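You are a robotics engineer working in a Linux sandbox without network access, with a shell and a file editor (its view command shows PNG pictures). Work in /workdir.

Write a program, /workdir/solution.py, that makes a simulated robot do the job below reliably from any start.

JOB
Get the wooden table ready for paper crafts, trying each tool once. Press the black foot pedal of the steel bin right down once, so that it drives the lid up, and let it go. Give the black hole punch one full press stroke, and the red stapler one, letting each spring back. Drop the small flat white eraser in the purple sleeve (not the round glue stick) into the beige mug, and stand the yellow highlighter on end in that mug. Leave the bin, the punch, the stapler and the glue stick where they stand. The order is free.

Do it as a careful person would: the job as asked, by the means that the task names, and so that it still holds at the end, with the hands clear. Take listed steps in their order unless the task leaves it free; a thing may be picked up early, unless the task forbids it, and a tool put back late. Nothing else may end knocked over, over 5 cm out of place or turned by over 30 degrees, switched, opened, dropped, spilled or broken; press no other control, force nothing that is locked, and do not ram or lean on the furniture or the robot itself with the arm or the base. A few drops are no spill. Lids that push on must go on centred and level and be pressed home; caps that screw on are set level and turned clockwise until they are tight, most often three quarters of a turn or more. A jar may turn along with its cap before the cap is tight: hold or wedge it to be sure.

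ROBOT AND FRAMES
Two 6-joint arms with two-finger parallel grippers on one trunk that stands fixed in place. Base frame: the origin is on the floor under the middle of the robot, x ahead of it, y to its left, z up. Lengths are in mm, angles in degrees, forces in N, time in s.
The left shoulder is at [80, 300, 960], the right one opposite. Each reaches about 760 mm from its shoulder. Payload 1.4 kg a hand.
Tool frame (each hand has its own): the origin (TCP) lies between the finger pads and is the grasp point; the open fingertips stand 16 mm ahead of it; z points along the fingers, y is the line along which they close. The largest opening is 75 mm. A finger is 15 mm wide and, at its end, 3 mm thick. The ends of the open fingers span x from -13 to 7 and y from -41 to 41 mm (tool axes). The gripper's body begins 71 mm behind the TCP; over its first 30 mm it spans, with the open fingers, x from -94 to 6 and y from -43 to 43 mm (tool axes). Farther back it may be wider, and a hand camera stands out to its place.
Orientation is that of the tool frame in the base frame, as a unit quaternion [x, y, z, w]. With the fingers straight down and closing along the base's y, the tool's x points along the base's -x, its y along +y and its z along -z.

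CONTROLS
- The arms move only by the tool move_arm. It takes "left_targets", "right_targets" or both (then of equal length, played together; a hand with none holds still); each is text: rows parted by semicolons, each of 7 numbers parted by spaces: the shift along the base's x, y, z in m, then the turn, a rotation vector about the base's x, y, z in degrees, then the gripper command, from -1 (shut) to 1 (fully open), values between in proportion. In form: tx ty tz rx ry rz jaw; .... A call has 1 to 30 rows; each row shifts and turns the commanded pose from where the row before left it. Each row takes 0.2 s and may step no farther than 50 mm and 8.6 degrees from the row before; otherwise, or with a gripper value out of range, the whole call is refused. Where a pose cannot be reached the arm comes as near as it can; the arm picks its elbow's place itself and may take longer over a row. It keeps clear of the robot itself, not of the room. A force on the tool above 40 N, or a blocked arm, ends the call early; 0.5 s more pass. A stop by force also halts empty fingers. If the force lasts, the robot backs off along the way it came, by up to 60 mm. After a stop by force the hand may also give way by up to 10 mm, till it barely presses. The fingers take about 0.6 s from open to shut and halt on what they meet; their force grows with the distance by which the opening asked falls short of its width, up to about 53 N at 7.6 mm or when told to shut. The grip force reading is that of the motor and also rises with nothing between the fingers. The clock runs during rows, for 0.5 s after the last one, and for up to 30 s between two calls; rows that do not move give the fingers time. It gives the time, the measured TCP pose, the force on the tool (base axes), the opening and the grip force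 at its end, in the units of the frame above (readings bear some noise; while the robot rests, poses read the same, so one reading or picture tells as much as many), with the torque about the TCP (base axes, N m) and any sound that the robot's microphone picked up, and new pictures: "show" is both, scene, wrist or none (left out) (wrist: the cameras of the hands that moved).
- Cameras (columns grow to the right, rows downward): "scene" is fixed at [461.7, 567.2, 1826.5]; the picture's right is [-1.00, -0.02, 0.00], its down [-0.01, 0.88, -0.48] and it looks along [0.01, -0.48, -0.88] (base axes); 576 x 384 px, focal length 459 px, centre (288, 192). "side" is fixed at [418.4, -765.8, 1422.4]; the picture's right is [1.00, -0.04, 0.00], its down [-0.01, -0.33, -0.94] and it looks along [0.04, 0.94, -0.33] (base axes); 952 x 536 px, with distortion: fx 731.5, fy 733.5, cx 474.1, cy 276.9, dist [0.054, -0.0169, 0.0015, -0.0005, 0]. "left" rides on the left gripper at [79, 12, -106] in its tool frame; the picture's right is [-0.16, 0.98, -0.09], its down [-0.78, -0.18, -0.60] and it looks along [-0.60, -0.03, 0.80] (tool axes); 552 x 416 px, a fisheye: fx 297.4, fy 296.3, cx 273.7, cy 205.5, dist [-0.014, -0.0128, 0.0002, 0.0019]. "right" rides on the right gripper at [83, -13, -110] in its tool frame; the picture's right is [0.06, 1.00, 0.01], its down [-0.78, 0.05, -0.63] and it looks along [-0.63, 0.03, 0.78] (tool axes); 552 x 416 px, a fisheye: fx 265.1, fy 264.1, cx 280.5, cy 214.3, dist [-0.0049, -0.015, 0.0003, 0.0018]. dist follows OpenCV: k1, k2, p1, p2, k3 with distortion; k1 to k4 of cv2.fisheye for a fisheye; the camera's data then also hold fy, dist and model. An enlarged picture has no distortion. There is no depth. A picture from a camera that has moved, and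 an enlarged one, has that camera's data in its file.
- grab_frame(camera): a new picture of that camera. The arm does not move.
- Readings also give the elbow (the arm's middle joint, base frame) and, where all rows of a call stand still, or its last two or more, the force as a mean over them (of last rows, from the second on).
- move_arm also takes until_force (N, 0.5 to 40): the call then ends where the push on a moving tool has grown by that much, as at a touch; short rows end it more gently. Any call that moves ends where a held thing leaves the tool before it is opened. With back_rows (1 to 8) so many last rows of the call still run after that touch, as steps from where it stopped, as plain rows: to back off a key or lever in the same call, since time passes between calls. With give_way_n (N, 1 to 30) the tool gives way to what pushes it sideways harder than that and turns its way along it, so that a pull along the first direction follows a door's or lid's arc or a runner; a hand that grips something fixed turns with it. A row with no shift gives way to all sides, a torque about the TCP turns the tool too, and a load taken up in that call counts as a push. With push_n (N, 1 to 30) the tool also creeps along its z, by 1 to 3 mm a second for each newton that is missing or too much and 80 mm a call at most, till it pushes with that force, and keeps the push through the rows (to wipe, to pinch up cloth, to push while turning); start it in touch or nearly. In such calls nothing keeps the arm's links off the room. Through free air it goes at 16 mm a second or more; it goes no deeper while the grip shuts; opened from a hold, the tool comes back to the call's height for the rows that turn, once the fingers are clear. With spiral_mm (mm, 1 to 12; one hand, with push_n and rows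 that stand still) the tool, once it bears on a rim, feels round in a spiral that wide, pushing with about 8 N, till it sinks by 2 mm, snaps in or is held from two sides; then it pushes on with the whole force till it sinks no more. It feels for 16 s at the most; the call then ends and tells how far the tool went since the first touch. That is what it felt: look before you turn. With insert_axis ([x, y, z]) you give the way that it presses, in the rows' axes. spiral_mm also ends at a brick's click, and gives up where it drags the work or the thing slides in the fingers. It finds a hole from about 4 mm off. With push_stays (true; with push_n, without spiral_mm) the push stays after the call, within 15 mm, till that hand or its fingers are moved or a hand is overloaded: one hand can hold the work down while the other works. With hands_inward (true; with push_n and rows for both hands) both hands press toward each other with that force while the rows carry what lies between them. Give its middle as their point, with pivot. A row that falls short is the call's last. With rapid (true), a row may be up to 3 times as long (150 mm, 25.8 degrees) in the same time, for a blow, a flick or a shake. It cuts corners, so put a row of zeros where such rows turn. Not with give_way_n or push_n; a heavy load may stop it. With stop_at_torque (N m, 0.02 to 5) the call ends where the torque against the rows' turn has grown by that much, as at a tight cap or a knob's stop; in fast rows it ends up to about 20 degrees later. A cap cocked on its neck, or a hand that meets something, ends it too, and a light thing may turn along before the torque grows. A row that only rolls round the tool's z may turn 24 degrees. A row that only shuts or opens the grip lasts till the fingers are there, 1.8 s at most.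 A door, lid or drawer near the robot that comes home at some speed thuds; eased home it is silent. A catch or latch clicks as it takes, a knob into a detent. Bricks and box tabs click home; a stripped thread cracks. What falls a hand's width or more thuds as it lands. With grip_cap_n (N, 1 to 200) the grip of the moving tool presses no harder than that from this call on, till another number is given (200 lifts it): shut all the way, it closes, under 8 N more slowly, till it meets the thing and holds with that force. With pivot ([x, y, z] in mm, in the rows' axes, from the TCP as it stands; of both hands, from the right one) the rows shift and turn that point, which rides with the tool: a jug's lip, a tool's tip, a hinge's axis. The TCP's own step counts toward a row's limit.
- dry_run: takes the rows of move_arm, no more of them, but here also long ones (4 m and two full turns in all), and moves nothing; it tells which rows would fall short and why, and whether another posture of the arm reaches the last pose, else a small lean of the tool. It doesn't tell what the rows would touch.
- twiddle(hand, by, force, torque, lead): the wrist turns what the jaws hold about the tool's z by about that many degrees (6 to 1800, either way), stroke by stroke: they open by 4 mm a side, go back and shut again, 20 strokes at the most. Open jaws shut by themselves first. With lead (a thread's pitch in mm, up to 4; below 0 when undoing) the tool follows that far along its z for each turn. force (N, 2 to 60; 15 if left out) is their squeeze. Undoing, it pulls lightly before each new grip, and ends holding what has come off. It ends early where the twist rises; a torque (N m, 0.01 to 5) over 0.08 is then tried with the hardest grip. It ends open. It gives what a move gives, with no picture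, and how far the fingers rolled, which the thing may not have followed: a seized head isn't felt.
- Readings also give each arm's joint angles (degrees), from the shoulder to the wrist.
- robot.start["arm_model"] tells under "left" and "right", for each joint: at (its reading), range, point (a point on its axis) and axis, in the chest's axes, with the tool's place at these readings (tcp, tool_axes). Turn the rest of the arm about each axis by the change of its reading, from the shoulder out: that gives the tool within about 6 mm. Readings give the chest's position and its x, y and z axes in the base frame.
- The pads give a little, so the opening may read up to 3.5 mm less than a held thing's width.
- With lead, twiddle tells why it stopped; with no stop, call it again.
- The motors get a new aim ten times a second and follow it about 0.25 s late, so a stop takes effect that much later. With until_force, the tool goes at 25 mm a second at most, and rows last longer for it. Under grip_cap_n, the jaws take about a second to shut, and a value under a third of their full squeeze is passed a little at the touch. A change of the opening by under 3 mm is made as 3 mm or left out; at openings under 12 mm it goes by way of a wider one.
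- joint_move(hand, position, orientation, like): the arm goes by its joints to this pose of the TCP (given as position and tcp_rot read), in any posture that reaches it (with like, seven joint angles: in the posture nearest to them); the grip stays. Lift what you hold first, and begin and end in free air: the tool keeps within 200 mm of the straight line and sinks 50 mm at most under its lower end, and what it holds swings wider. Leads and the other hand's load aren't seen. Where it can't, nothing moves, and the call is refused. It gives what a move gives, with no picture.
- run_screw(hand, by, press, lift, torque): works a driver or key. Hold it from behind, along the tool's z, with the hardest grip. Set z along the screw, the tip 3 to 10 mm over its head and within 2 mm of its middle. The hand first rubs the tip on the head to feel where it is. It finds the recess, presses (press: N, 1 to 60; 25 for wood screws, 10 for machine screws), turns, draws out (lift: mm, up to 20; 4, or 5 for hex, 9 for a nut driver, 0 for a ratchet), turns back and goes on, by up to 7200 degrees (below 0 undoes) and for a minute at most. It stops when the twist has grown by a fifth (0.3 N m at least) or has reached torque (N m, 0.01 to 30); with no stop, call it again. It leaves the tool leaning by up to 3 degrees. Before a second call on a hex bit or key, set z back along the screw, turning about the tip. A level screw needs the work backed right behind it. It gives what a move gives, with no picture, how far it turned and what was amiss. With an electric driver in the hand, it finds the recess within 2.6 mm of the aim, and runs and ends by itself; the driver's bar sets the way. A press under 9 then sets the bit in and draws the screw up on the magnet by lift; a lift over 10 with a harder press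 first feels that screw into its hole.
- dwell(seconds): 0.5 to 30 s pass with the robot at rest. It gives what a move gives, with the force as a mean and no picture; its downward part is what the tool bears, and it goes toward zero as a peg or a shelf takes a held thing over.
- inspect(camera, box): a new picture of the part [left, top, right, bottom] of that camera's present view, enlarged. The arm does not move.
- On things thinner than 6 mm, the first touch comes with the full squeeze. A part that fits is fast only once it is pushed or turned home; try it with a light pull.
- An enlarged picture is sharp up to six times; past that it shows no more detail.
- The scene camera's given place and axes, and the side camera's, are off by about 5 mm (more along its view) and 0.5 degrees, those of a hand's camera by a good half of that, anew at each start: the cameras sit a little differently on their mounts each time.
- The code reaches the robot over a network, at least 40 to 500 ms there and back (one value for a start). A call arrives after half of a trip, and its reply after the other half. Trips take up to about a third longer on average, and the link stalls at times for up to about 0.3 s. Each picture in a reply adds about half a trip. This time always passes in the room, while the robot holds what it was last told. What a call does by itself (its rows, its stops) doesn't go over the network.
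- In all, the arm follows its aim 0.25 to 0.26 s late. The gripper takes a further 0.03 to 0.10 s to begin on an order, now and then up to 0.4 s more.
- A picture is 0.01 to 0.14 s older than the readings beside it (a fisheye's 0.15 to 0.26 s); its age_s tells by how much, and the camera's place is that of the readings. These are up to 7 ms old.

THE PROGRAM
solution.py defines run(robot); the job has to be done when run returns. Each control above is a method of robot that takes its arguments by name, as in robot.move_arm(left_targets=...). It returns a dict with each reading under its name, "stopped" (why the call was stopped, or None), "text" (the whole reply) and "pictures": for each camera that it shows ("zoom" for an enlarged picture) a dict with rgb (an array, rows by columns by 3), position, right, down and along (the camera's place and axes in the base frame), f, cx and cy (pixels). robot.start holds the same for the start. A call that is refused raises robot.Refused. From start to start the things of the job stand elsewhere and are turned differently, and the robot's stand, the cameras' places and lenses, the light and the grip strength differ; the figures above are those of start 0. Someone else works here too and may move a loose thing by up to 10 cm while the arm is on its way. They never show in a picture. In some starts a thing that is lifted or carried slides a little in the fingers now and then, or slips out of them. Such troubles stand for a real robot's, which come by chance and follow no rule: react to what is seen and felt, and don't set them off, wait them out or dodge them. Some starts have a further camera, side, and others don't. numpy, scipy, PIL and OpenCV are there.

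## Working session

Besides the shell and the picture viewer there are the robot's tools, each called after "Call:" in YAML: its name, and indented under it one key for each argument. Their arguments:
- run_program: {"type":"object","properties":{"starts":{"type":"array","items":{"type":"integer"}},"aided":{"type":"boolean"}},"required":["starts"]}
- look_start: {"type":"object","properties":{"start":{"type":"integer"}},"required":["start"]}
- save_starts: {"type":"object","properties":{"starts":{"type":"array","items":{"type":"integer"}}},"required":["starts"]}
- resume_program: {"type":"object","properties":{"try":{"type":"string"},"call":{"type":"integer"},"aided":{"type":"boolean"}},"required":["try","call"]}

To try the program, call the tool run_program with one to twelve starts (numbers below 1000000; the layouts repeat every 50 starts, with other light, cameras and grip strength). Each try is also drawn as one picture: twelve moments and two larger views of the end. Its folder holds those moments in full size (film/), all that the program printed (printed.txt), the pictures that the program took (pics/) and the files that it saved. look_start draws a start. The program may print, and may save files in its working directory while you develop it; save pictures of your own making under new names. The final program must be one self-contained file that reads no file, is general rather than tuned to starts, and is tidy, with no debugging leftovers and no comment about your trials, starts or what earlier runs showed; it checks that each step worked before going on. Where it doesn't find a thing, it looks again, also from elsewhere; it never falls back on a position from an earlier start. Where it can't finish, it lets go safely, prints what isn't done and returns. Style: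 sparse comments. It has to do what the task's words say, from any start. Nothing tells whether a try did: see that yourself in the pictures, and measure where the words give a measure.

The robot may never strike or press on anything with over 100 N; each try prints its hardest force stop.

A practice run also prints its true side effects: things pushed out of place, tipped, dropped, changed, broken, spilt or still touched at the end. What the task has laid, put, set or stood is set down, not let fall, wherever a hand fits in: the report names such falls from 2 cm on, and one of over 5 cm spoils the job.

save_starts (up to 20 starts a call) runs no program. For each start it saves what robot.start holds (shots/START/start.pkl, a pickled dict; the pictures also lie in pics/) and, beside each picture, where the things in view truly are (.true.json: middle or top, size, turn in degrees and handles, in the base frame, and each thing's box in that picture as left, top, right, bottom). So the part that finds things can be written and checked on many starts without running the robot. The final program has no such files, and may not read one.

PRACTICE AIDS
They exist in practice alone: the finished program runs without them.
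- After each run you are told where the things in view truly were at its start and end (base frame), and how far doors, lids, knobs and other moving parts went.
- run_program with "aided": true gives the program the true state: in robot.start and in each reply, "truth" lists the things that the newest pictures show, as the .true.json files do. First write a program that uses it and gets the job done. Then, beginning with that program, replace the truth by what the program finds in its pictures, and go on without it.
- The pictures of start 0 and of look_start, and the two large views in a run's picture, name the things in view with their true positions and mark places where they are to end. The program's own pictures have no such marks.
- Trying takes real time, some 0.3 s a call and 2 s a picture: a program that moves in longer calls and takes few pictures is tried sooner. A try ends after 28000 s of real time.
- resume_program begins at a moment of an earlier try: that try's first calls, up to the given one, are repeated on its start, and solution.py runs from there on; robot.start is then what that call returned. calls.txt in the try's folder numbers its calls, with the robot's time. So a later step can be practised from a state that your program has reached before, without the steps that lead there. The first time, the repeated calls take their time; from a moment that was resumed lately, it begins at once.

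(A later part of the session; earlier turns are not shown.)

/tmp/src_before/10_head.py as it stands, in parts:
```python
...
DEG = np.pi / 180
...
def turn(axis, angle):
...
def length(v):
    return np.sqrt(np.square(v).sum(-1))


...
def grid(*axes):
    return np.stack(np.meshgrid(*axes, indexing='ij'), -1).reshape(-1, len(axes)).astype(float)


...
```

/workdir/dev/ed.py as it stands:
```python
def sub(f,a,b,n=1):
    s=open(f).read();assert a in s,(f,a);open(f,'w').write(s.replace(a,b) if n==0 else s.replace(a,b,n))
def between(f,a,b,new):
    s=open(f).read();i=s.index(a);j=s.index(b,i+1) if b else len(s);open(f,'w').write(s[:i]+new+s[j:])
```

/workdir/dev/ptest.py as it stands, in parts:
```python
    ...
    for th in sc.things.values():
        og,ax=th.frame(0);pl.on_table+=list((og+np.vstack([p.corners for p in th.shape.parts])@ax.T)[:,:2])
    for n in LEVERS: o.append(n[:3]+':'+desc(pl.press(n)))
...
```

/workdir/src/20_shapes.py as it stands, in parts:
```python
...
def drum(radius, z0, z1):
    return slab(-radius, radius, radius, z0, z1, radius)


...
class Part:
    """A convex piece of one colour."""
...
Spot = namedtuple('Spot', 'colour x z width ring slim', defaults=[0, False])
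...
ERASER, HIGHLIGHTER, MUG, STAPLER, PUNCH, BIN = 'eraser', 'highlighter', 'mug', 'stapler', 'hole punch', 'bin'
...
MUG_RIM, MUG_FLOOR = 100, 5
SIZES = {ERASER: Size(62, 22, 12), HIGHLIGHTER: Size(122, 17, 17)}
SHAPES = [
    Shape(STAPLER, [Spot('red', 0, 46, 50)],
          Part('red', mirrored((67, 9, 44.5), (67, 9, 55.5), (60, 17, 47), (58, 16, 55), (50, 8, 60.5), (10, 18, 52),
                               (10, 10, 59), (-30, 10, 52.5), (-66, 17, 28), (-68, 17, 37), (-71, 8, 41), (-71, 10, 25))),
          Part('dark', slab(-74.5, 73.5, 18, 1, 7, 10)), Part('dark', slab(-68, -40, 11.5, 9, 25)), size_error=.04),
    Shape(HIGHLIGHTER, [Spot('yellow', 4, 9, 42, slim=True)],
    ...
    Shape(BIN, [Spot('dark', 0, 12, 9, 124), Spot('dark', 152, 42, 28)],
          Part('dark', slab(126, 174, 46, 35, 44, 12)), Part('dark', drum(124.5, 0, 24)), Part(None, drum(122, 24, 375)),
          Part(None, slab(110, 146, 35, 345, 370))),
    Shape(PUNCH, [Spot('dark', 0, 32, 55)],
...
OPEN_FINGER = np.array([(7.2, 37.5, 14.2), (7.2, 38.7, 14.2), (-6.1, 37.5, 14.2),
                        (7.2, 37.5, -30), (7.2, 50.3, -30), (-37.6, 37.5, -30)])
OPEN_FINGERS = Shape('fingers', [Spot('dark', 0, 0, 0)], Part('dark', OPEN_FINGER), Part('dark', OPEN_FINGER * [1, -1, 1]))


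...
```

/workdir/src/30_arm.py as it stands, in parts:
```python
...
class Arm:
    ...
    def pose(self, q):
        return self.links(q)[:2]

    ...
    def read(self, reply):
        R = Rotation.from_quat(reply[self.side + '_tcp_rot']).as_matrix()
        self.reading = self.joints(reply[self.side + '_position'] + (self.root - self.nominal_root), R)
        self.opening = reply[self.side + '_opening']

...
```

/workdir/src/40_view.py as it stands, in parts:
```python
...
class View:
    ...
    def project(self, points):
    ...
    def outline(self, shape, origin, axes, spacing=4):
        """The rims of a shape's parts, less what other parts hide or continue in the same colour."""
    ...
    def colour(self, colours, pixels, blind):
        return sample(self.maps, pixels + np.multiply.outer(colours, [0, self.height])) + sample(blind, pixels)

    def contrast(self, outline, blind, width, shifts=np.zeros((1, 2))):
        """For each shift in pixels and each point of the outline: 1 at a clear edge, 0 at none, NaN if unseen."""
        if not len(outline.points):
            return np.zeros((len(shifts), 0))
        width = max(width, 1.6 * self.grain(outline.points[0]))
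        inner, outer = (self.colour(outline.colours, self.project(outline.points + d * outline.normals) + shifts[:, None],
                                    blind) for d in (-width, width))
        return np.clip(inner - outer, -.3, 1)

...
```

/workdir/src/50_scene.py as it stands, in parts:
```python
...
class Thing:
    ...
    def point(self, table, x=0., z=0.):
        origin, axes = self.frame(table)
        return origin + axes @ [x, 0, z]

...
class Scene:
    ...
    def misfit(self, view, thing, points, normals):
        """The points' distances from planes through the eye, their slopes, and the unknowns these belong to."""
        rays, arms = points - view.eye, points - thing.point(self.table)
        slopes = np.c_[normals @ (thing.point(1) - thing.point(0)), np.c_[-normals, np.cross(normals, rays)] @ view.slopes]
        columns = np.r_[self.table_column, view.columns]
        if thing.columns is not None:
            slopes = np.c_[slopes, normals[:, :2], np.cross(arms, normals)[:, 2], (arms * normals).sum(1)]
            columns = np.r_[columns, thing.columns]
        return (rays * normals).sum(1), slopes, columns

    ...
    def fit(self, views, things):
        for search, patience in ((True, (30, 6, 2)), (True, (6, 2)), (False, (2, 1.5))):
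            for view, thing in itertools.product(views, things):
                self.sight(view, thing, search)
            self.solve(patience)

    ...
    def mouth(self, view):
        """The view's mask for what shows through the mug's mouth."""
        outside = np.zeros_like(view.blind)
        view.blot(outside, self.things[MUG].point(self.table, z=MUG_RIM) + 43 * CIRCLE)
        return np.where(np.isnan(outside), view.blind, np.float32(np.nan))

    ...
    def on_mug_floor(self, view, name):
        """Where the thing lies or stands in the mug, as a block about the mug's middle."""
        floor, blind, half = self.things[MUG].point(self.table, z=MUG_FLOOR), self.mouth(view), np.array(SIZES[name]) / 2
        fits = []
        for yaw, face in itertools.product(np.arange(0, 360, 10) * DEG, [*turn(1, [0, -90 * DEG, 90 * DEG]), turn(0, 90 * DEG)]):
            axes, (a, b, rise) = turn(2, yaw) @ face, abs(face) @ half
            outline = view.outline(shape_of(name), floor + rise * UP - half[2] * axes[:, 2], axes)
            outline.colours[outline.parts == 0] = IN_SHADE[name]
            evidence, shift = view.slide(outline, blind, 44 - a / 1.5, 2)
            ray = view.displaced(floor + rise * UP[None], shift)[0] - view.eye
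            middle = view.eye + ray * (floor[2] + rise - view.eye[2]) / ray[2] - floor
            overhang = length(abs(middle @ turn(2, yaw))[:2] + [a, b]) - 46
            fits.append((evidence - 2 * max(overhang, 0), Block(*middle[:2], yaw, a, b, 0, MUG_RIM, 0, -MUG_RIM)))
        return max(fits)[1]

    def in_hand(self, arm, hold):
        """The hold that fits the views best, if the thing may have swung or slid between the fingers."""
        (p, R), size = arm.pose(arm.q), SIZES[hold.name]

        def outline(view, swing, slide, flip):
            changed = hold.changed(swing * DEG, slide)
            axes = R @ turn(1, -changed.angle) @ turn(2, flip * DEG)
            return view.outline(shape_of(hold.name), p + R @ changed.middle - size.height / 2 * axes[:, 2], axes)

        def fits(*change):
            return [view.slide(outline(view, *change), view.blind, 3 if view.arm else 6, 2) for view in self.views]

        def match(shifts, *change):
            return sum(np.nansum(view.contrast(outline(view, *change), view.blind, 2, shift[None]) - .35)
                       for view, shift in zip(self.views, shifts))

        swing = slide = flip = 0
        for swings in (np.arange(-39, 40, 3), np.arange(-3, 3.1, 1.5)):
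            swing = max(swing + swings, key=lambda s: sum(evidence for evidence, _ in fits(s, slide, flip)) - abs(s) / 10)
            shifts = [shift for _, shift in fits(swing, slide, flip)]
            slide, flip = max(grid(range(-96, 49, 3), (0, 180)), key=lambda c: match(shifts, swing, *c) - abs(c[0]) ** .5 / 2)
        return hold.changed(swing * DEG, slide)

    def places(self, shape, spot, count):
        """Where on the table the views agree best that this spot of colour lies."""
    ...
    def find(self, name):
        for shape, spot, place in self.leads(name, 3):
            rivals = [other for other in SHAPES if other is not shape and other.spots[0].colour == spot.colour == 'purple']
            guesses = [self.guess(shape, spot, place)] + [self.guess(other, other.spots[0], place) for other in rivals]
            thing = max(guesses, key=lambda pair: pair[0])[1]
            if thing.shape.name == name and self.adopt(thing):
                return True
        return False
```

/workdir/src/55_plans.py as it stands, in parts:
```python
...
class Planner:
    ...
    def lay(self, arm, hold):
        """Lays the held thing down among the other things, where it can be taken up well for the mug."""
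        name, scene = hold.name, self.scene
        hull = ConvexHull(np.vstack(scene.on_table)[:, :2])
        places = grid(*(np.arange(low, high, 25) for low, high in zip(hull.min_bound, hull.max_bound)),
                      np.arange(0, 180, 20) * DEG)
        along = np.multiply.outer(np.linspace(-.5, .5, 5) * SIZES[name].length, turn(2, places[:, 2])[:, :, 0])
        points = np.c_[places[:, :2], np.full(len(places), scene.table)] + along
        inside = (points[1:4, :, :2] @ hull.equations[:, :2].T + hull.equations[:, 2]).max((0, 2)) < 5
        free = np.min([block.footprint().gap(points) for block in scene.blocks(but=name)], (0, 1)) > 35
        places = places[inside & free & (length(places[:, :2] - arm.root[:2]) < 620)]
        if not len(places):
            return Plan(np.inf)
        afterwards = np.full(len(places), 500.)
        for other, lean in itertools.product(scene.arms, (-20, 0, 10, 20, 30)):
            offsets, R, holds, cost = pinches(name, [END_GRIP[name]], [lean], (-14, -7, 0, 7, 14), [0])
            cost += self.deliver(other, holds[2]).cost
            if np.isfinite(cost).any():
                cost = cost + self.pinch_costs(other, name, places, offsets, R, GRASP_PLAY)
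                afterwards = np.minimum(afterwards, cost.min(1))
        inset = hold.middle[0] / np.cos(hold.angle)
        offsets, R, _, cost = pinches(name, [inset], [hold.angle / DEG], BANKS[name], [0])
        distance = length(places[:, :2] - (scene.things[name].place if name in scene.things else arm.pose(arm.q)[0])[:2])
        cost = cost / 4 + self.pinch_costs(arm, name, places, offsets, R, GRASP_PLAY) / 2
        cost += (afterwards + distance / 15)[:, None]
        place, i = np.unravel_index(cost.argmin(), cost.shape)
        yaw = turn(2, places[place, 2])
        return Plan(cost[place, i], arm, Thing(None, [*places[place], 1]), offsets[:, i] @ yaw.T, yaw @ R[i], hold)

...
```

```bash
cd /workdir && python3 - <<'E'
exec(open('/workdir/dev/ed.py').read())
f='src/20_shapes.py'
sub(f,"""(10, 10, 59), (-30, 10, 52.5), (-66, 17, 28), (-68, 17, 37), (-71, 8, 41), (-71, 10, 25))),""",
"""(10, 10, 59), (-30, 10, 52.5), (-66, 17, 28), (-68, 17, 37), (-71, 8, 41),
                               (-71, 10, 25))),""")
sub(f,""" Part('dark', drum(124.5, 0, 24)), Part(None, drum(122, 24, 375)),
          Part(None,""",""" Part('dark', drum(124.5, 0, 24)),
          Part(None, drum(122, 24, 375)), Part(None,""")
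sub(f,"[Spot('dark', 0, 0, 0)], Part('dark', OPEN_FINGER),","[Spot('dark', 0, 0, 0)],\n                     Part('dark', OPEN_FINGER),")
f='src/40_view.py'
between(f,"        inner, outer = (self.colour(outline.colours, self.project(outline.points + d","        return np.clip(inner - outer","""        pixels = (self.project(outline.points + d * outline.normals) for d in (-width, width))
        inner, outer = (self.colour(outline.colours, side + shifts[:, None], blind) for side in pixels)
""")
f='src/50_scene.py'
sub(f,"""        slopes = np.c_[normals @ (thing.point(1) - thing.point(0)), np.c_[-normals, np.cross(normals, rays)] @ view.slopes]
""","""        by_table = normals @ (thing.point(1) - thing.point(0))
        slopes = np.c_[by_table, np.c_[-normals, np.cross(normals, rays)] @ view.slopes]
""")
between(f,"        floor, blind, half = self","            axes, (a, b, rise)","""        floor, blind, fits = self.things[MUG].point(self.table, z=MUG_FLOOR), self.mouth(view), []
        half, faces = np.array(SIZES[name]) / 2, [*turn(1, [0, -90 * DEG, 90 * DEG]), turn(0, 90 * DEG)]
        for yaw, face in itertools.product(np.arange(0, 360, 10) * DEG, faces):
""")
between(f,"        swing = slide = flip = 0\n","        return hold.changed","""        swing, slide, flip, slides = 0, 0, 0, grid(range(-96, 49, 3), (0, 180))
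        for swings in (np.arange(-39, 40, 3), np.arange(-3, 3.1, 1.5)):
            swing = max(swing + swings, key=lambda s: sum(fit[0] for fit in fits(s, slide, flip)) - abs(s) / 10)
            shifts = [shift for _, shift in fits(swing, slide, flip)]
            slide, flip = max(slides, key=lambda s: match(shifts, swing, *s) - abs(s[0]) ** .5 / 2)
""")
sub(f,"""            rivals = [other for other in SHAPES if other is not shape and other.spots[0].colour == spot.colour == 'purple']
""","""            rivals = [other for other in SHAPES
                      if other is not shape and other.spots[0].colour == spot.colour == 'purple']
""")
f='src/55_plans.py'
sub(f,"""        distance = length(places[:, :2] - (scene.things[name].place if name in scene.things else arm.pose(arm.q)[0])[:2])
""","""        now = scene.things[name].place if name in scene.things else arm.pose(arm.q)[0]
""")
sub(f,"cost += (afterwards + distance / 15)[:, None]","cost += (afterwards + length(places[:, :2] - now[:2]) / 15)[:, None]")
E
sed -i 's/pl.on_table+=list((og+np.vstack(\[p.corners for p in th.shape.parts\])@ax.T)\[:,:2\])/pl.scene.on_table+=th.corners(0)/' dev/ptest.py; cat dev/ptest.py; ./mk.sh; awk 'length>120{print FILENAME": "FNR": "length}' src/*.py
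python3 - <<'E'
import ast,re
s=''.join(open(f'/workdir/src/{f}').read() for f in sorted(__import__('os').listdir('/workdir/src')) if f.endswith('.py'))
t=ast.parse(s)
names=set()
for n in ast.walk(t):
    if isinstance(n,(ast.FunctionDef,ast.ClassDef)): names.add(n.name)
    if isinstance(n,ast.Name) and isinstance(n.ctx,ast.Store): names.add(n.id)
    if isinstance(n,ast.Attribute) and isinstance(n.ctx,ast.Store): names.add(n.attr)
    if isinstance(n,ast.arg): names.add(n.arg)
print([n for n in names if len(re.findall(r'\b'+n+r'\b',s))<2])
E
```

```text
exec(open('dev/lab.py').read())
def RR(p): return np.reshape(p.turns,(-1,3,3))[-1]
def desc(p): return f"{p.arm.side[0]}{p.cost:.0f}/t{tilt(RR(p)):.0f}" if np.isfinite(p.cost) else 'NONE'
for i in map(int,sys.argv[1:]):
    r=types.SimpleNamespace(start=pickle.load(open(f'shots/{i}/start.pkl','rb')));arms=[Arm(r,s) for s in('left','right')];sc=Scene(arms)
    sc.things,sc.state[0]=true_things(load(i));pl=Planner(sc);o=[];t=time.time()
    if MUG not in sc.things: sc.things[MUG]=Thing(shape_of(MUG),[251,813,162*DEG,1])
    for th in sc.things.values():
        og,ax=th.frame(0);pl.scene.on_table+=th.corners(0)
    for n in LEVERS: o.append(n[:3]+':'+desc(pl.press(n)))
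    for n in SIZES:
      for k in range(3):
        p=pl.pick(n,40+60*k)
        if not np.isfinite(p.cost): o.append(n[:3]+':NONE');break
        s=f"{n[:3]}:{desc(p)} b{np.arcsin(abs(RR(p)[2,1]))/DEG:.0f} l{p.hold.angle/DEG:.0f}{chr(87)*(p.opening>55)}>"
        if p.direct:
            d=pl.deliver(p.arm,p.hold)
            o.append(s+desc(d)+(f" h{(d.offsets[-1]+RR(d)@p.hold.middle)[2]:.0f}" if n==ERASER else f" lean{np.arccos(min(1,-RR(d)[2]@p.hold.axis))/DEG:.0f} ft{(d.offsets[-1]+RR(d)@(p.hold.middle+61*p.hold.axis))[:2]@unit(-(RR(d)@p.hold.axis)[:2]):.0f}"));break
        d=pl.lay(p.arm,p.hold);o.append(s+f'lay{length(d.thing.place[:2]-sc.things[n].place[:2]):.0f}');sc.things[n].place=d.thing.place
      del sc.things[n]
    print(i,*o,f'{time.time()-t:.0f}s',sep=' | ',flush=True)
1563 solution.py
['run']
```

Call:
run_program:
  starts: [151,152,154,155,156,157,158,159,160,161,162,163]
  aided: true

```text
start 151: the program ran to its end; ended at 226 s after 156 calls; force stops 0; side effects: none; picture: runs/024_start151/film.png
truly, at the start (base frame, mm): trash can pedal middle [714.0, -323.0, 949.0], turned to -0.0 degrees (shut 0.0, open 6.0); hole punch lever middle [757.0, 21.0, 967.0], turned to -0.0 degrees (shut 0.0, open 16.0); stapler arm middle [617.0, -59.0, 951.0], turned to -0.0 degrees (shut 0.0, open 9.0); eraser middle [549.0, 62.0, 916.0], turned -104.0 degrees; cart mug top [693.0, 140.0, 915.0], turned 71.0 degrees; highlighter middle [594.0, 293.0, 918.0], turned -141.0 degrees; stapler middle [616.0, -58.0, 926.0], turned -64.0 degrees; mug middle [699.0, 157.0, 960.0], turned 71.0 degrees
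truly, at the end (base frame, mm): trash can pedal middle [714.0, -323.0, 949.0], turned to -0.0 degrees (shut 0.0, open 6.0); hole punch lever middle [757.0, 21.0, 967.0], turned to -0.0 degrees (shut 0.0, open 16.0); stapler arm middle [617.0, -59.0, 951.0], turned to -0.0 degrees (shut 0.0, open 9.0); eraser middle [701.0, 131.0, 926.0], turned 2.0 degrees; cart mug top [693.0, 140.0, 915.0], turned 70.0 degrees; highlighter middle [683.0, 150.0, 976.0], turned -23.0 degrees; stapler middle [616.0, -58.0, 926.0], turned -64.0 degrees; mug middle [699.0, 157.0, 960.0], turned 70.0 degrees
truly, parts that move: trash can pedal turns from 0 (shut) to 6 (open) degrees: -0 at the start, -0 to 6.5 on the way, -0 at the end; hole punch lever turns from 0 (shut) to 16 (open) degrees: -0 at the start, -0 to 16 on the way, -0 at the end; stapler arm turns from 0 (shut) to 9 (open) degrees: -0 at the start, -0 to 9 on the way, -0 at the end; trash can lid turns from 0 (shut) to 94 (open) degrees: -0 at the start, -0 to 33.9 on the way, -0 at the end
Done.

start 152: the program ran to its end; ended at 214 s after 141 calls; force stops 0; side effects: none; picture: runs/024_start152/film.png
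truly, at the start (base frame, mm): trash can pedal middle [552.0, -68.0, 933.0], turned to -0.0 degrees (shut 0.0, open 6.0); hole punch lever middle [646.0, 112.0, 951.0], turned to -0.0 degrees (shut 0.0, open 16.0); stapler arm middle [498.0, 34.0, 935.0], turned to -0.0 degrees (shut 0.0, open 9.0); eraser middle [437.0, 174.0, 899.0], turned 145.0 degrees; cart mug top [532.0, 236.0, 899.0], turned 24.0 degrees; highlighter middle [501.0, 410.0, 902.0], turned 166.0 degrees; mug middle [549.0, 243.0, 944.0], turned 24.0 degrees; stapler middle [497.0, 35.0, 910.0], turned -75.0 degrees; trash can middle [665.0, -166.0, 1066.0], turned -131.0 degrees; hole punch middle [654.0, 105.0, 913.0], turned -129.0 degrees
truly, at the end (base frame, mm): trash can pedal middle [552.0, -68.0, 933.0], turned to -0.0 degrees (shut 0.0, open 6.0); hole punch lever middle [646.0, 112.0, 951.0], turned to -0.0 degrees (shut 0.0, open 16.0); stapler arm middle [498.0, 34.0, 935.0], turned to -0.0 degrees (shut 0.0, open 9.0); eraser middle [528.0, 232.0, 904.0], turned 163.0 degrees; cart mug top [532.0, 236.0, 899.0], turned 24.0 degrees; highlighter middle [547.0, 254.0, 960.0], turned 1.0 degrees; mug middle [549.0, 243.0, 944.0], turned 24.0 degrees; stapler middle [497.0, 35.0, 910.0], turned -75.0 degrees; trash can middle [665.0, -166.0, 1066.0], turned -131.0 degrees; hole punch middle [654.0, 105.0, 913.0], turned -129.0 degrees; trash can lid middle [664.0, -165.0, 1257.0], turned to -0.0 degrees (shut 0.0, open 94.0)
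truly, parts that move: trash can pedal turns from 0 (shut) to 6 (open) degrees: -0 at the start, -0 to 6.5 on the way, -0 at the end; hole punch lever turns from 0 (shut) to 16 (open) degrees: -0 at the start, -0 to 16 on the way, -0 at the end; stapler arm turns from 0 (shut) to 9 (open) degrees: -0 at the start, -0 to 9 on the way, -0 at the end; trash can lid turns from 0 (shut) to 94 (open) degrees: -0 at the start, -0 to 28.5 on the way, -0 at the end
Done.

start 154: the program ran to its end; ended at 306 s after 159 calls; force stops 0; side effects: none; picture: runs/024_start154/film.png
truly, at the start (base frame, mm): trash can pedal middle [555.0, -235.0, 944.0], turned to -0.0 degrees (shut 0.0, open 6.0); hole punch lever middle [611.0, -107.0, 961.0], turned to -0.0 degrees (shut 0.0, open 16.0); stapler arm middle [444.0, -184.0, 947.0], turned to -0.0 degrees (shut 0.0, open 9.0); eraser middle [396.0, 43.0, 911.0], turned -131.0 degrees; cart mug top [503.0, 38.0, 910.0], turned -50.0 degrees; highlighter middle [592.0, 143.0, 913.0], turned -23.0 degrees; stapler middle [444.0, -183.0, 921.0], turned -111.0 degrees; mug middle [515.0, 24.0, 955.0], turned -50.0 degrees; trash can middle [666.0, -335.0, 1077.0], turned -132.0 degrees; hole punch middle [620.0, -102.0, 923.0], turned -62.0 degrees
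truly, at the end (base frame, mm): trash can pedal middle [555.0, -235.0, 944.0], turned to -0.0 degrees (shut 0.0, open 6.0); hole punch lever middle [611.0, -107.0, 961.0], turned to -0.0 degrees (shut 0.0, open 16.0); stapler arm middle [444.0, -184.0, 947.0], turned to -0.0 degrees (shut 0.0, open 9.0); eraser middle [515.0, 38.0, 916.0], turned -40.0 degrees; cart mug top [503.0, 38.0, 910.0], turned -50.0 degrees; highlighter middle [492.0, 31.0, 971.0], turned -34.0 degrees; stapler middle [444.0, -183.0, 921.0], turned -111.0 degrees; mug middle [515.0, 24.0, 955.0], turned -50.0 degrees; trash can middle [666.0, -335.0, 1077.0], turned -132.0 degrees; hole punch middle [620.0, -102.0, 923.0], turned -62.0 degrees; trash can lid middle [665.0, -334.0, 1268.0], turned to -0.0 degrees (shut 0.0, open 94.0)
truly, parts that move: trash can pedal turns from 0 (shut) to 6 (open) degrees: -0 at the start, -0 to 6.5 on the way, -0 at the end; hole punch lever turns from 0 (shut) to 16 (open) degrees: -0 at the start, -0 to 16 on the way, -0 at the end; stapler arm turns from 0 (shut) to 9 (open) degrees: -0 at the start, -0 to 9 on the way, -0 at the end; trash can lid turns from 0 (shut) to 94 (open) degrees: -0 at the start, -0 to 31.8 on the way, -0 at the end
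Done.

start 155: the program ran to its end; ended at 269 s after 156 calls; force stops 0; side effects: none; picture: runs/024_start155/film.png
truly, at the start (base frame, mm): trash can pedal middle [557.0, -141.0, 938.0], turned to -0.0 degrees (shut 0.0, open 6.0); hole punch lever middle [630.0, 97.0, 955.0], turned to -0.0 degrees (shut 0.0, open 16.0); stapler arm middle [486.0, 24.0, 940.0], turned to -0.0 degrees (shut 0.0, open 9.0); eraser middle [440.0, 156.0, 905.0], turned -19.0 degrees; cart mug top [533.0, 235.0, 904.0], turned -10.0 degrees; highlighter middle [434.0, 396.0, 908.0], turned 151.0 degrees; mug middle [551.0, 232.0, 949.0], turned -10.0 degrees; stapler middle [487.0, 25.0, 915.0], turned -134.0 degrees; trash can middle [685.0, -220.0, 1072.0], turned -121.0 degrees; hole punch middle [640.0, 96.0, 918.0], turned -94.0 degrees; glue stick middle [730.0, 301.0, 945.0], turned 95.0 degrees
truly, at the end (base frame, mm): trash can pedal middle [557.0, -141.0, 938.0], turned to -0.0 degrees (shut 0.0, open 6.0); hole punch lever middle [630.0, 97.0, 955.0], turned to -0.0 degrees (shut 0.0, open 16.0); stapler arm middle [486.0, 24.0, 940.0], turned to -0.0 degrees (shut 0.0, open 9.0); eraser middle [532.0, 234.0, 910.0], turned -7.0 degrees; cart mug top [533.0, 235.0, 904.0], turned -10.0 degrees; highlighter middle [550.0, 257.0, 965.0], turned 16.0 degrees; mug middle [551.0, 232.0, 949.0], turned -10.0 degrees; stapler middle [487.0, 25.0, 915.0], turned -134.0 degrees; trash can middle [685.0, -220.0, 1072.0], turned -121.0 degrees; hole punch middle [640.0, 96.0, 918.0], turned -94.0 degrees
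truly, parts that move: trash can pedal turns from 0 (shut) to 6 (open) degrees: -0 at the start, -0 to 6.5 on the way, -0 at the end; hole punch lever turns from 0 (shut) to 16 (open) degrees: -0 at the start, -0 to 16 on the way, -0 at the end; stapler arm turns from 0 (shut) to 9 (open) degrees: -0 at the start, -0 to 9 on the way, -0 at the end; trash can lid turns from 0 (shut) to 94 (open) degrees: -0 at the start, -0 to 17.4 on the way, -0 at the end
Done.

start 156: the program ran to its end; ended at 208 s after 140 calls; force stops 0; side effects: none; picture: runs/024_start156/film.png
truly, at the start (base frame, mm): trash can pedal middle [662.0, -318.0, 932.0], turned to -0.0 degrees (shut 0.0, open 6.0); hole punch lever middle [724.0, 61.0, 950.0], turned to -0.0 degrees (shut 0.0, open 16.0); stapler arm middle [573.0, -10.0, 933.0], turned to -0.0 degrees (shut 0.0, open 9.0); eraser middle [534.0, 152.0, 898.0], turned 156.0 degrees; highlighter middle [550.0, 285.0, 901.0], turned 62.0 degrees; mug middle [655.0, 196.0, 943.0], turned -4.0 degrees; stapler middle [572.0, -9.0, 908.0], turned -52.0 degrees; trash can middle [771.0, -215.0, 1065.0], turned -47.0 degrees; hole punch middle [729.0, 70.0, 911.0], turned -30.0 degrees
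truly, at the end (base frame, mm): trash can pedal middle [662.0, -318.0, 932.0], turned to -0.0 degrees (shut 0.0, open 6.0); hole punch lever middle [724.0, 61.0, 950.0], turned to -0.0 degrees (shut 0.0, open 16.0); stapler arm middle [573.0, -10.0, 933.0], turned to -0.0 degrees (shut 0.0, open 9.0); eraser middle [636.0, 195.0, 903.0], turned 170.0 degrees; cart mug top [636.0, 197.0, 898.0], turned -4.0 degrees; highlighter middle [650.0, 215.0, 959.0], turned 20.0 degrees; mug middle [655.0, 196.0, 943.0], turned -4.0 degrees; stapler middle [572.0, -9.0, 908.0], turned -52.0 degrees
truly, parts that move: trash can pedal turns from 0 (shut) to 6 (open) degrees: -0 at the start, -0 to 6.5 on the way, -0 at the end; hole punch lever turns from 0 (shut) to 16 (open) degrees: -0 at the start, -0 to 16 on the way, -0 at the end; stapler arm turns from 0 (shut) to 9 (open) degrees: -0 at the start, -0 to 9 on the way, -0 at the end; trash can lid turns from 0 (shut) to 94 (open) degrees: -0 at the start, -0 to 21.8 on the way, -0 at the end
Done.

start 157: the program ran to its end; ended at 215 s after 135 calls; force stops 0; side effects: none; picture: runs/024_start157/film.png
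truly, at the start (base frame, mm): trash can pedal middle [596.0, -463.0, 946.0], turned to -0.0 degrees (shut 0.0, open 6.0); hole punch lever middle [637.0, -112.0, 964.0], turned to -0.0 degrees (shut 0.0, open 16.0); stapler arm middle [503.0, -194.0, 949.0], turned to -0.0 degrees (shut 0.0, open 9.0); eraser middle [424.0, -17.0, 912.0], turned -34.0 degrees; cart mug top [553.0, 28.0, 912.0], turned 34.0 degrees; highlighter middle [463.0, 241.0, 915.0], turned -85.0 degrees; stapler middle [502.0, -193.0, 923.0], turned -52.0 degrees; mug middle [568.0, 38.0, 957.0], turned 34.0 degrees; hole punch middle [647.0, -111.0, 925.0], turned -81.0 degrees; trash can middle [709.0, -364.0, 1079.0], turned -49.0 degrees
truly, at the end (base frame, mm): trash can pedal middle [596.0, -463.0, 946.0], turned to -0.0 degrees (shut 0.0, open 6.0); hole punch lever middle [637.0, -112.0, 964.0], turned to -0.0 degrees (shut 0.0, open 16.0); stapler arm middle [503.0, -194.0, 949.0], turned to -0.0 degrees (shut 0.0, open 9.0); eraser middle [558.0, 17.0, 917.0], turned -4.0 degrees; cart mug top [553.0, 28.0, 912.0], turned 34.0 degrees; highlighter middle [549.0, 44.0, 973.0], turned -29.0 degrees; stapler middle [502.0, -193.0, 923.0], turned -52.0 degrees; mug middle [568.0, 38.0, 957.0], turned 34.0 degrees; trash can middle [709.0, -364.0, 1079.0], turned -49.0 degrees; hole punch middle [647.0, -111.0, 925.0], turned -81.0 degrees
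truly, parts that move: trash can pedal turns from 0 (shut) to 6 (open) degrees: -0 at the start, -0 to 6.5 on the way, -0 at the end; hole punch lever turns from 0 (shut) to 16 (open) degrees: -0 at the start, -0 to 16 on the way, -0 at the end; stapler arm turns from 0 (shut) to 9 (open) degrees: -0 at the start, -0 to 9 on the way, -0 at the end; trash can lid turns from 0 (shut) to 94 (open) degrees: -0 at the start, -0 to 27.2 on the way, -0 at the end
Done.

start 158: the program ran to its end; ended at 313 s after 164 calls; force stops 0; side effects: none; picture: runs/024_start158/film.png
truly, at the start (base frame, mm): trash can pedal middle [628.0, -206.0, 937.0], turned to -0.0 degrees (shut 0.0, open 6.0); hole punch lever middle [713.0, 63.0, 954.0], turned to -0.0 degrees (shut 0.0, open 16.0); stapler arm middle [569.0, -14.0, 942.0], turned to -0.0 degrees (shut 0.0, open 9.0); eraser middle [512.0, 128.0, 904.0], turned 78.0 degrees; cart mug top [637.0, 218.0, 903.0], turned 37.0 degrees; highlighter middle [618.0, 323.0, 907.0], turned 41.0 degrees; mug middle [652.0, 229.0, 948.0], turned 37.0 degrees; stapler middle [568.0, -13.0, 915.0], turned -63.0 degrees; hole punch middle [718.0, 72.0, 917.0], turned -31.0 degrees; trash can middle [778.0, -208.0, 1071.0], turned -91.0 degrees; glue stick middle [824.0, 241.0, 944.0], turned 153.0 degrees
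truly, at the end (base frame, mm): trash can pedal middle [628.0, -206.0, 937.0], turned to -0.0 degrees (shut 0.0, open 6.0); hole punch lever middle [713.0, 63.0, 954.0], turned to -0.0 degrees (shut 0.0, open 16.0); stapler arm middle [569.0, -14.0, 942.0], turned to -0.0 degrees (shut 0.0, open 9.0); eraser middle [645.0, 213.0, 909.0], turned -166.0 degrees; cart mug top [637.0, 218.0, 903.0], turned 37.0 degrees; highlighter middle [624.0, 231.0, 964.0], turned -52.0 degrees; mug middle [652.0, 229.0, 948.0], turned 37.0 degrees; stapler middle [568.0, -13.0, 915.0], turned -63.0 degrees
truly, parts that move: trash can pedal turns from 0 (shut) to 6 (open) degrees: -0 at the start, -0 to 6.5 on the way, -0 at the end; hole punch lever turns from 0 (shut) to 16 (open) degrees: -0 at the start, -0 to 16 on the way, -0 at the end; stapler arm turns from 0 (shut) to 9 (open) degrees: -0 at the start, -0 to 9 on the way, -0 at the end; trash can lid turns from 0 (shut) to 94 (open) degrees: -0 at the start, -0 to 19.3 on the way, -0 at the end
Done.

start 159: the program ran to its end; ended at 236 s after 139 calls; force stops 0; side effects: none; picture: runs/024_start159/film.png
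truly, at the start (base frame, mm): trash can pedal middle [590.0, -171.0, 942.0], turned to -0.0 degrees (shut 0.0, open 6.0); hole punch lever middle [682.0, 57.0, 957.0], turned to -0.0 degrees (shut 0.0, open 16.0); stapler arm middle [549.0, -15.0, 947.0], turned to -0.0 degrees (shut 0.0, open 9.0); eraser middle [466.0, 107.0, 909.0], turned 47.0 degrees; cart mug top [606.0, 246.0, 908.0], turned 66.0 degrees; highlighter middle [563.0, 356.0, 912.0], turned -125.0 degrees; mug middle [613.0, 263.0, 953.0], turned 66.0 degrees; stapler middle [548.0, -14.0, 920.0], turned -63.0 degrees
truly, at the end (base frame, mm): trash can pedal middle [590.0, -171.0, 942.0], turned to -0.0 degrees (shut 0.0, open 6.0); hole punch lever middle [682.0, 57.0, 957.0], turned to -0.0 degrees (shut 0.0, open 16.0); stapler arm middle [549.0, -15.0, 947.0], turned to -0.0 degrees (shut 0.0, open 9.0); eraser middle [613.0, 242.0, 914.0], turned -6.0 degrees; cart mug top [606.0, 246.0, 908.0], turned 66.0 degrees; highlighter middle [606.0, 246.0, 959.0], turned -108.0 degrees; mug middle [613.0, 263.0, 953.0], turned 66.0 degrees; stapler middle [548.0, -14.0, 920.0], turned -63.0 degrees
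truly, parts that move: trash can pedal turns from 0 (shut) to 6 (open) degrees: -0 at the start, -0 to 6.5 on the way, -0 at the end; hole punch lever turns from 0 (shut) to 16 (open) degrees: -0 at the start, -0 to 16 on the way, -0 at the end; stapler arm turns from 0 (shut) to 9 (open) degrees: -0 at the start, -0 to 9 on the way, -0 at the end; trash can lid turns from 0 (shut) to 94 (open) degrees: -0 at the start, -0 to 19 on the way, -0 at the end
Done.

start 160: the program ran to its end; ended at 256 s after 154 calls; force stops 0; side effects: none; picture: runs/024_start160/film.png
truly, at the start (base frame, mm): trash can pedal middle [485.0, -244.0, 933.0], turned to -0.0 degrees (shut 0.0, open 6.0); hole punch lever middle [670.0, 75.0, 949.0], turned to -0.0 degrees (shut 0.0, open 16.0); stapler arm middle [523.0, 13.0, 935.0], turned to -0.0 degrees (shut 0.0, open 9.0); eraser middle [480.0, 143.0, 900.0], turned 32.0 degrees; cart mug top [588.0, 216.0, 899.0], turned -18.0 degrees; highlighter middle [524.0, 468.0, 903.0], turned -7.0 degrees; mug middle [605.0, 211.0, 944.0], turned -18.0 degrees; trash can middle [635.0, -242.0, 1067.0], turned -89.0 degrees; stapler middle [523.0, 14.0, 910.0], turned -67.0 degrees; hole punch middle [676.0, 83.0, 912.0], turned -37.0 degrees
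truly, at the end (base frame, mm): trash can pedal middle [485.0, -244.0, 933.0], turned to -0.0 degrees (shut 0.0, open 6.0); hole punch lever middle [670.0, 75.0, 949.0], turned to -0.0 degrees (shut 0.0, open 16.0); stapler arm middle [523.0, 13.0, 935.0], turned to -0.0 degrees (shut 0.0, open 9.0); eraser middle [586.0, 214.0, 905.0], turned -19.0 degrees; cart mug top [588.0, 216.0, 899.0], turned -18.0 degrees; highlighter middle [600.0, 236.0, 960.0], turned -111.0 degrees; mug middle [605.0, 211.0, 944.0], turned -18.0 degrees; trash can middle [635.0, -242.0, 1067.0], turned -89.0 degrees; trash can lid middle [634.0, -242.0, 1257.0], turned to -0.0 degrees (shut 0.0, open 94.0); stapler middle [523.0, 14.0, 910.0], turned -67.0 degrees
truly, parts that move: trash can pedal turns from 0 (shut) to 6 (open) degrees: -0 at the start, -0 to 6.5 on the way, -0 at the end; hole punch lever turns from 0 (shut) to 16 (open) degrees: -0 at the start, -0 to 16 on the way, -0 at the end; stapler arm turns from 0 (shut) to 9 (open) degrees: -0 at the start, -0 to 9 on the way, -0 at the end; trash can lid turns from 0 (shut) to 94 (open) degrees: -0 at the start, -0 to 26.3 on the way, -0 at the end
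the highlighter is not in the hand
Done.

start 161: the program ran to its end; ended at 283 s after 161 calls; force stops 0; side effects: none; picture: runs/024_start161/film.png
truly, at the start (base frame, mm): trash can pedal middle [663.0, 21.0, 938.0], turned to -0.0 degrees (shut 0.0, open 6.0); hole punch lever middle [695.0, 108.0, 955.0], turned to -0.0 degrees (shut 0.0, open 16.0); stapler arm middle [546.0, 48.0, 937.0], turned to -0.0 degrees (shut 0.0, open 9.0); eraser middle [488.0, 182.0, 904.0], turned -55.0 degrees; cart mug top [593.0, 256.0, 904.0], turned 38.0 degrees; highlighter middle [562.0, 407.0, 907.0], turned -122.0 degrees; mug middle [608.0, 267.0, 949.0], turned 38.0 degrees; stapler middle [545.0, 50.0, 913.0], turned -71.0 degrees; trash can middle [752.0, -100.0, 1071.0], turned -144.0 degrees; hole punch middle [700.0, 116.0, 917.0], turned -31.0 degrees
truly, at the end (base frame, mm): trash can pedal middle [663.0, 21.0, 938.0], turned to -0.0 degrees (shut 0.0, open 6.0); hole punch lever middle [695.0, 108.0, 955.0], turned to -0.0 degrees (shut 0.0, open 16.0); stapler arm middle [546.0, 48.0, 937.0], turned to -0.0 degrees (shut 0.0, open 9.0); eraser middle [600.0, 249.0, 909.0], turned 20.0 degrees; cart mug top [593.0, 256.0, 904.0], turned 38.0 degrees; highlighter middle [598.0, 273.0, 965.0], turned -2.0 degrees; mug middle [608.0, 267.0, 949.0], turned 38.0 degrees; stapler middle [545.0, 50.0, 913.0], turned -71.0 degrees
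truly, parts that move: trash can pedal turns from 0 (shut) to 6 (open) degrees: -0 at the start, -0 to 6.5 on the way, -0 at the end; hole punch lever turns from 0 (shut) to 16 (open) degrees: -0 at the start, -0 to 16 on the way, -0 at the end; stapler arm turns from 0 (shut) to 9 (open) degrees: -0 at the start, -0 to 9 on the way, -0 at the end; trash can lid turns from 0 (shut) to 94 (open) degrees: -0 at the start, -0 to 37.5 on the way, -0 at the end
Done.

start 162: the program ran to its end; ended at 207 s after 141 calls; force stops 0; side effects: none; picture: runs/024_start162/film.png
truly, at the start (base frame, mm): trash can pedal middle [618.0, 372.0, 945.0], turned to -0.0 degrees (shut 0.0, open 6.0); hole punch lever middle [423.0, 691.0, 962.0], turned to -0.0 degrees (shut 0.0, open 16.0); stapler arm middle [366.0, 529.0, 946.0], turned to -0.0 degrees (shut 0.0, open 9.0); eraser middle [260.0, 600.0, 911.0], turned -85.0 degrees; highlighter middle [48.0, 852.0, 914.0], turned 14.0 degrees; stapler middle [364.0, 530.0, 921.0], turned -13.0 degrees; trash can middle [603.0, 522.0, 1078.0], turned 6.0 degrees; hole punch middle [433.0, 693.0, 924.0], turned -79.0 degrees
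truly, at the end (base frame, mm): trash can pedal middle [618.0, 372.0, 945.0], turned to -0.0 degrees (shut 0.0, open 6.0); hole punch lever middle [423.0, 691.0, 962.0], turned to -0.0 degrees (shut 0.0, open 16.0); stapler arm middle [366.0, 529.0, 946.0], turned to -0.0 degrees (shut 0.0, open 9.0); eraser middle [256.0, 824.0, 916.0], turned -109.0 degrees; cart mug top [251.0, 813.0, 911.0], turned 162.0 degrees; highlighter middle [231.0, 836.0, 972.0], turned -82.0 degrees; stapler middle [364.0, 530.0, 921.0], turned -13.0 degrees; trash can middle [603.0, 522.0, 1078.0], turned 6.0 degrees; hole punch middle [433.0, 693.0, 924.0], turned -79.0 degrees; trash can lid middle [603.0, 521.0, 1269.0], turned to -0.0 degrees (shut 0.0, open 94.0)
truly, parts that move: trash can pedal turns from 0 (shut) to 6 (open) degrees: -0 at the start, -0 to 6.5 on the way, -0 at the end; hole punch lever turns from 0 (shut) to 16 (open) degrees: -0 at the start, -0 to 16 on the way, -0 at the end; stapler arm turns from 0 (shut) to 9 (open) degrees: -0 at the start, -0 to 9 on the way, -0 at the end; trash can lid turns from 0 (shut) to 94 (open) degrees: -0 at the start, -0 to 26.2 on the way, -0 at the end
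Done.

start 163: the program ran to its end; ended at 335 s after 191 calls; force stops 0; side effects: none; picture: runs/024_start163/film.png
truly, at the start (base frame, mm): trash can pedal middle [532.0, -417.0, 939.0], turned to -0.0 degrees (shut 0.0, open 6.0); hole punch lever middle [695.0, -63.0, 954.0], turned to -0.0 degrees (shut 0.0, open 16.0); stapler arm middle [520.0, -141.0, 940.0], turned to -0.0 degrees (shut 0.0, open 9.0); eraser middle [453.0, -28.0, 906.0], turned 54.0 degrees; cart mug top [590.0, 95.0, 905.0], turned 81.0 degrees; highlighter middle [532.0, 273.0, 908.0], turned -19.0 degrees; mug middle [593.0, 113.0, 950.0], turned 81.0 degrees; stapler middle [521.0, -140.0, 916.0], turned -119.0 degrees; trash can middle [648.0, -321.0, 1072.0], turned -50.0 degrees
truly, at the end (base frame, mm): trash can pedal middle [532.0, -417.0, 939.0], turned to -0.0 degrees (shut 0.0, open 6.0); hole punch lever middle [696.0, -63.0, 954.0], turned to -0.0 degrees (shut 0.0, open 16.0); stapler arm middle [520.0, -141.0, 940.0], turned to -0.0 degrees (shut 0.0, open 9.0); eraser middle [580.0, 93.0, 911.0], turned 7.0 degrees; cart mug top [590.0, 95.0, 905.0], turned 81.0 degrees; highlighter middle [582.0, 118.0, 966.0], turned 54.0 degrees; stapler middle [521.0, -140.0, 916.0], turned -119.0 degrees; trash can middle [648.0, -321.0, 1072.0], turned -50.0 degrees; mug middle [593.0, 113.0, 950.0], turned 81.0 degrees; trash can lid middle [647.0, -322.0, 1263.0], turned to -0.0 degrees (shut 0.0, open 94.0)
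truly, parts that move: trash can pedal turns from 0 (shut) to 6 (open) degrees: -0 at the start, -0 to 6.5 on the way, -0 at the end; hole punch lever turns from 0 (shut) to 16 (open) degrees: -0 at the start, -0 to 16 on the way, -0 at the end; stapler arm turns from 0 (shut) to 9 (open) degrees: -0 at the start, -0 to 9 on the way, -0 at the end; trash can lid turns from 0 (shut) to 94 (open) degrees: -0 at the start, -0 to 12 on the way, -0 at the end
the way is out of reach of the right arm
the left arm stopped in row 6 (left hand): the held thing left the tool; the commanded pose is now the measured one
Done.
```

```bash
cd /workdir && python3 dev/sum.py runs/024_* | sed -E 's/ +\[[^]]*\] true \[[^]]*\]//' | cut -c1-700; echo; grep -n "out of reach" -B12 -A6 runs/024_start163/notes.txt | cut -c1-170; echo == 159; tac runs/024_start159/notes.txt | sed '/plan mug/q' | tac | cut -c1-170
```

```text
024_start151 bin:r71t40(6.5@21.0 F[21.3, 28.0] x6 tr22.3) hol:l106t70(16.0@16.0 F[17.8, 22.1] x9 tr14.) sta:r63t45(9.0@18.5 F[22.5, 29.0] x4 tr13.2) era:l92t25 mug:l62t60  hig:l61t30 mug:l26t59 mug:l14t59 mug:l33t56 upright | Done. [155
024_start152 bin:l64t35(6.5@21.0 F[24.1, 29.0] x6 tr27.) hol:l58t41(16.0@18.5 F[23.5] x11 tr17.1) sta:l37t20(9.0@18.5 F[23.5] x9 tr16.3) era:l53t22 mug:l40t25  hig:l82t30 mug:l26t60 upright | Done. [140
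024_start154 bin:r41t27(6.5@21.0 F[28.5] x6 tr29.8) hol:r56t35(16.0@16.0 F[23.5] x13 tr15.4) sta:r31t20(9.0@21.0 F[23.5] x1 tr13.6) era:l53t5 mug:l46t35  hig:l92t20 {[121|26] LAY} hig:l31t30 mug:l19t59 upright | Done. [158
024_start155 bin:r44t27(6.5@23.5 F[28.5] x5 tr28.2) hol:l60t40(16.0@13.5 F[18.5] x14 tr14.2) sta:l44t30(9.0@21.0 F[28.5] x4 tr15.2) era:l55t30 mug:l46t30  hig:l60t20 mug:l44t71 mug:l50t64 upright | Done. [155
024_start156 bin:r59t30(6.5@21.0 F[24.2, 28.6] x6 tr28.5) hol:l85t61(16.0@16.0 F[19.0, 24.7] x12 tr14.7) sta:l52t35(9.0@18.5 F[23.5] x10 tr14.4) era:l70t40 mug:l58t50  hig:l44t11 mug:l35t79 upright | Done. [139
024_start157 {[22|7] find glue stick False } bin:r53t30(6.5@21.0 F[27.6, 29.0] x7 tr28.2) hol:r60t40(16.0@13.5 F[18.5] x13 tr14.3) sta:r37t25(9.0@18.5 F[23.5] x6 tr13.9) era:l58t21 mug:l52t45  hig:l35t30 mug:l21t59 upright | Done. [134
024_start158 bin:r56t30(6.5@21.0 F[25.7, 29.0] x6 tr29.5) hol:l85t61(16.0@13.5 F[18.7, 24.6] x12 tr11.4) sta:l57t40(9.0@21.0 F[24.7, 29.0] x10 tr16.) era:l76t22 mug:l56t50  hig:l125t33 {[122|27] LAY} hig:l44t30 mug:l29t61 upright | Done. [163
024_start159 bin:r55t30(6.5@23.5 F[26.8, 29.0] x8 tr28.6) hol:l72t50(16.0@16.0 F[21.0] x13 tr13.8) sta:l51t35(9.0@21.0 F[23.5] x8 tr14.) era:l56t11 mug:l48t40  hig:l111t32 mug:l32t68 lean36 | Done. [138
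024_start160 bin:r45t28(6.5@21.0 F[28.5] x6 tr27.9) hol:l66t45(16.0@18.5 F[22.7, 26.4] x10 tr20.3) sta:l41t25(9.0@18.5 F[23.5] x8 tr17.1) era:l60t21 mug:l51t40  hig:l93t30 {[127|31] TROUBLE the highlighter is not in the hand} hig:l44t22 mug:l28t71 upright | Done. [153
024_start161 bin:l96t50(6.5@21.0 F[21.6, 28.1] x12 tr27.) {[49|13] find hole punch False } {[54|16] find hole punch False } {[58|17] in place hole punch False } hol:l72t50(16.0@16.0 F[18.5] x11 tr15.2) sta:l44t30(9.0@21.0 F[28.5] x8 tr16.5) era:l53t11 mug:l48t40  hig:l85t22 mug:l27t79 mug:l28t76 upright | Done. [160
024_start162 bin:l50t31(6.5@21.0 F[28.5] x3 tr34.4) hol:l44t25(16.0@16.0 F[18.5] x10 tr16.9) sta:l22t15(9.0@21.0 F[23.5] x7 tr16.1) era:l50t10 mug:l47t40  hig:l61t31 mug:l33t60 mug:l35t54 upright | Done. [140
024_start163 bin:r35t18(6.5@23.5 F[28.5] x6 tr33.9) {[49|13] TROUBLE the way is out of reach of the right arm} hol:r77t40(16.0@13.5 F[18.5] x16 tr20.7) sta:r41t25(9.0@21.0 F[23.5] x2 tr20.2) {[90|22] find eraser False } {[95|25] in place eraser False } era:r66t20 mug:r62t60 {[119|35] shows eraser False} {[121|37] shows eraser False} {[121|37] shows eraser False}  {[130|41] in place highlighter False } hig:l84t30 {[147|44] TROUBLE the left arm stopped in row 6 (left hand): the held thing } hig:l55t30 mug:l42t60 mug:l46t55 upright | Done. [190

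16-[34|10]    at [ 2.4  0.9 -0.8] rot 1 lag 6 aimz -31 open 0.0 [0.0, 0.6, 8.3] 0.0 -0.0 F=[8.5] 
17-[35|10]    at [ 1.9  1.  -1.2] rot 1 lag 8 aimz -41 open 0.0 [2.7, -0.8, 12.2] 0.0 -0.0 F=[11.] 
18-[36|10]    at [ 2.2 -0.1 -2.5] rot 1 lag 10 aimz -49 open 0.0 [-6.6, 3.9, 9.9] 0.0 0.1 F=[13.5] 
19-[37|10]    at [ 3.3  1.4 -3.8] rot 1 lag 12 aimz -57 open 0.0 [-0.5, -0.2, 14.6] 0.1 1.3 F=[16.] 
20-[38|10]    at [ 3.1 -0.1 -8.8] rot 1 lag 14 aimz -62 open 0.0 [-4.9, 1.9, 13.9] 1.1 12.0 F=[18.5] 
21-[39|10]    at [  4.9   0.6 -21.9] rot 2 lag 15 aimz -62 open 0.0 [0.3, 1.9, 13.9] 4.2 12.0 F=[21.] 
22-[40|10]    at [  5.2   0.3 -34.3] rot 2 lag 17 aimz -69 open 0.0 [3.1, -0.1, 20.3] 6.5 12.0 F=[23.5] 
23-[41|10]    at [  6.2   0.1 -36.6] rot 2 lag 20 aimz -86 open 0.0 [0.2, 0.5, 25.7] 6.5 12.0 F=[26.] 
24-[42|10]    at [  6.4  -0.3 -40.5] rot 2 lag 22 aimz -91 open 0.0 [0.8, 0.5, 25.3] 6.5 12.0 F=[28.5] 
25-[42|10] depths bin  [-0.3  0.   0.1 -0.3  0.3  0.8  5.4 18.4 29.9 30.7 33.9]
26-[43|10]    at [  6.4  -0.3 -40.6] rot 2 lag 22 aimz -91 open 0.0 [0.9, 0.9, 26.4] 6.5 12.0 F=[] 
27-[49|13] in place hole punch True {'sta': 1, 'hig': 1, 'era': 2, 'mug': 1, 'hol': 1, 'bin': 1, 'glu': 0, 'nap': 1} err(1,-6,0,0)
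28:[49|13] TROUBLE the way is out of reach of the right arm
29-[50|13]    at [ 8.8 19.7 44.1] rot 15 lag 1 aimz 14 open 0.0 [14.3, 4.9, 3.8] -0.0  F=[] 
30-[51|13]    at [ 9.1 19.6 46.2] rot 15 lag 1 aimz 12 open 0.0 [6.8, 2.9, 2.4] -0.0  F=[] 
31-[53|15] in place hole punch True {'sta': 2, 'hig': 0, 'era': 1, 'mug': 0, 'hol': 1, 'bin': 2, 'glu': 1, 'nap': 0} err(1,-7,-1,0)
32-[53|15] plan hole punch right cost 77 tilt 40 bank 38 None True [ 18.8  53.4  43.2  43.5   2.6 101.9]
33-[54|15]    at [ 2.8  0.9 16.1] rot 0 lag 0 aimz -2 open 0.0 [4.5, 0.5, 1.3] -0.0  F=[] 
34-[55|15]    at [ 0.4 -0.9  6.5] rot 0 lag 0 aimz -1 open 0.0 [5.9, 2.0, 3.0] -0.0  F=[] 
== 159
[127|30] plan mug left cost 32 tilt 68 bank 8 20 True [-16.3  28.2  83.8   9.5  44.6 -15.2]
[129|32] in hand highlighter [43.2  0.  29.3] 20 -> [42.4  0.  30.4] 21 true [42.6  0.9 31.2]
[130|32]       truth highlighter [615.0, 257.0, 1091.0] -> [620.0, 262.0, 980.0] -58.0 86
[130|32]    at [-1.6 -0.5 10.7] rot 1 lag 1 aimz 4 open 15.9 [4.9, -2.7, 1.5] 
[131|32]       truth highlighter [620.0, 262.0, 980.0] -> [620.0, 264.0, 971.0] -59.0 86
[131|32]    at [-0.4 -0.   1.7] rot 1 lag 1 aimz 2 open 15.9 [3.3, -1.8, 1.0] 
[134|34]       truth highlighter [620.0, 264.0, 971.0] -> [621.0, 260.0, 969.0] -64.0 85
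[134|34]    at [-0.5  0.   1.7] rot 1 lag 1 aimz 2 open 32.9 [3.3, -1.4, 1.2] 
[135|34]       truth highlighter [621.0, 260.0, 969.0] -> [606.0, 246.0, 959.0] -108.0 115
[138|35] shows highlighter True
```

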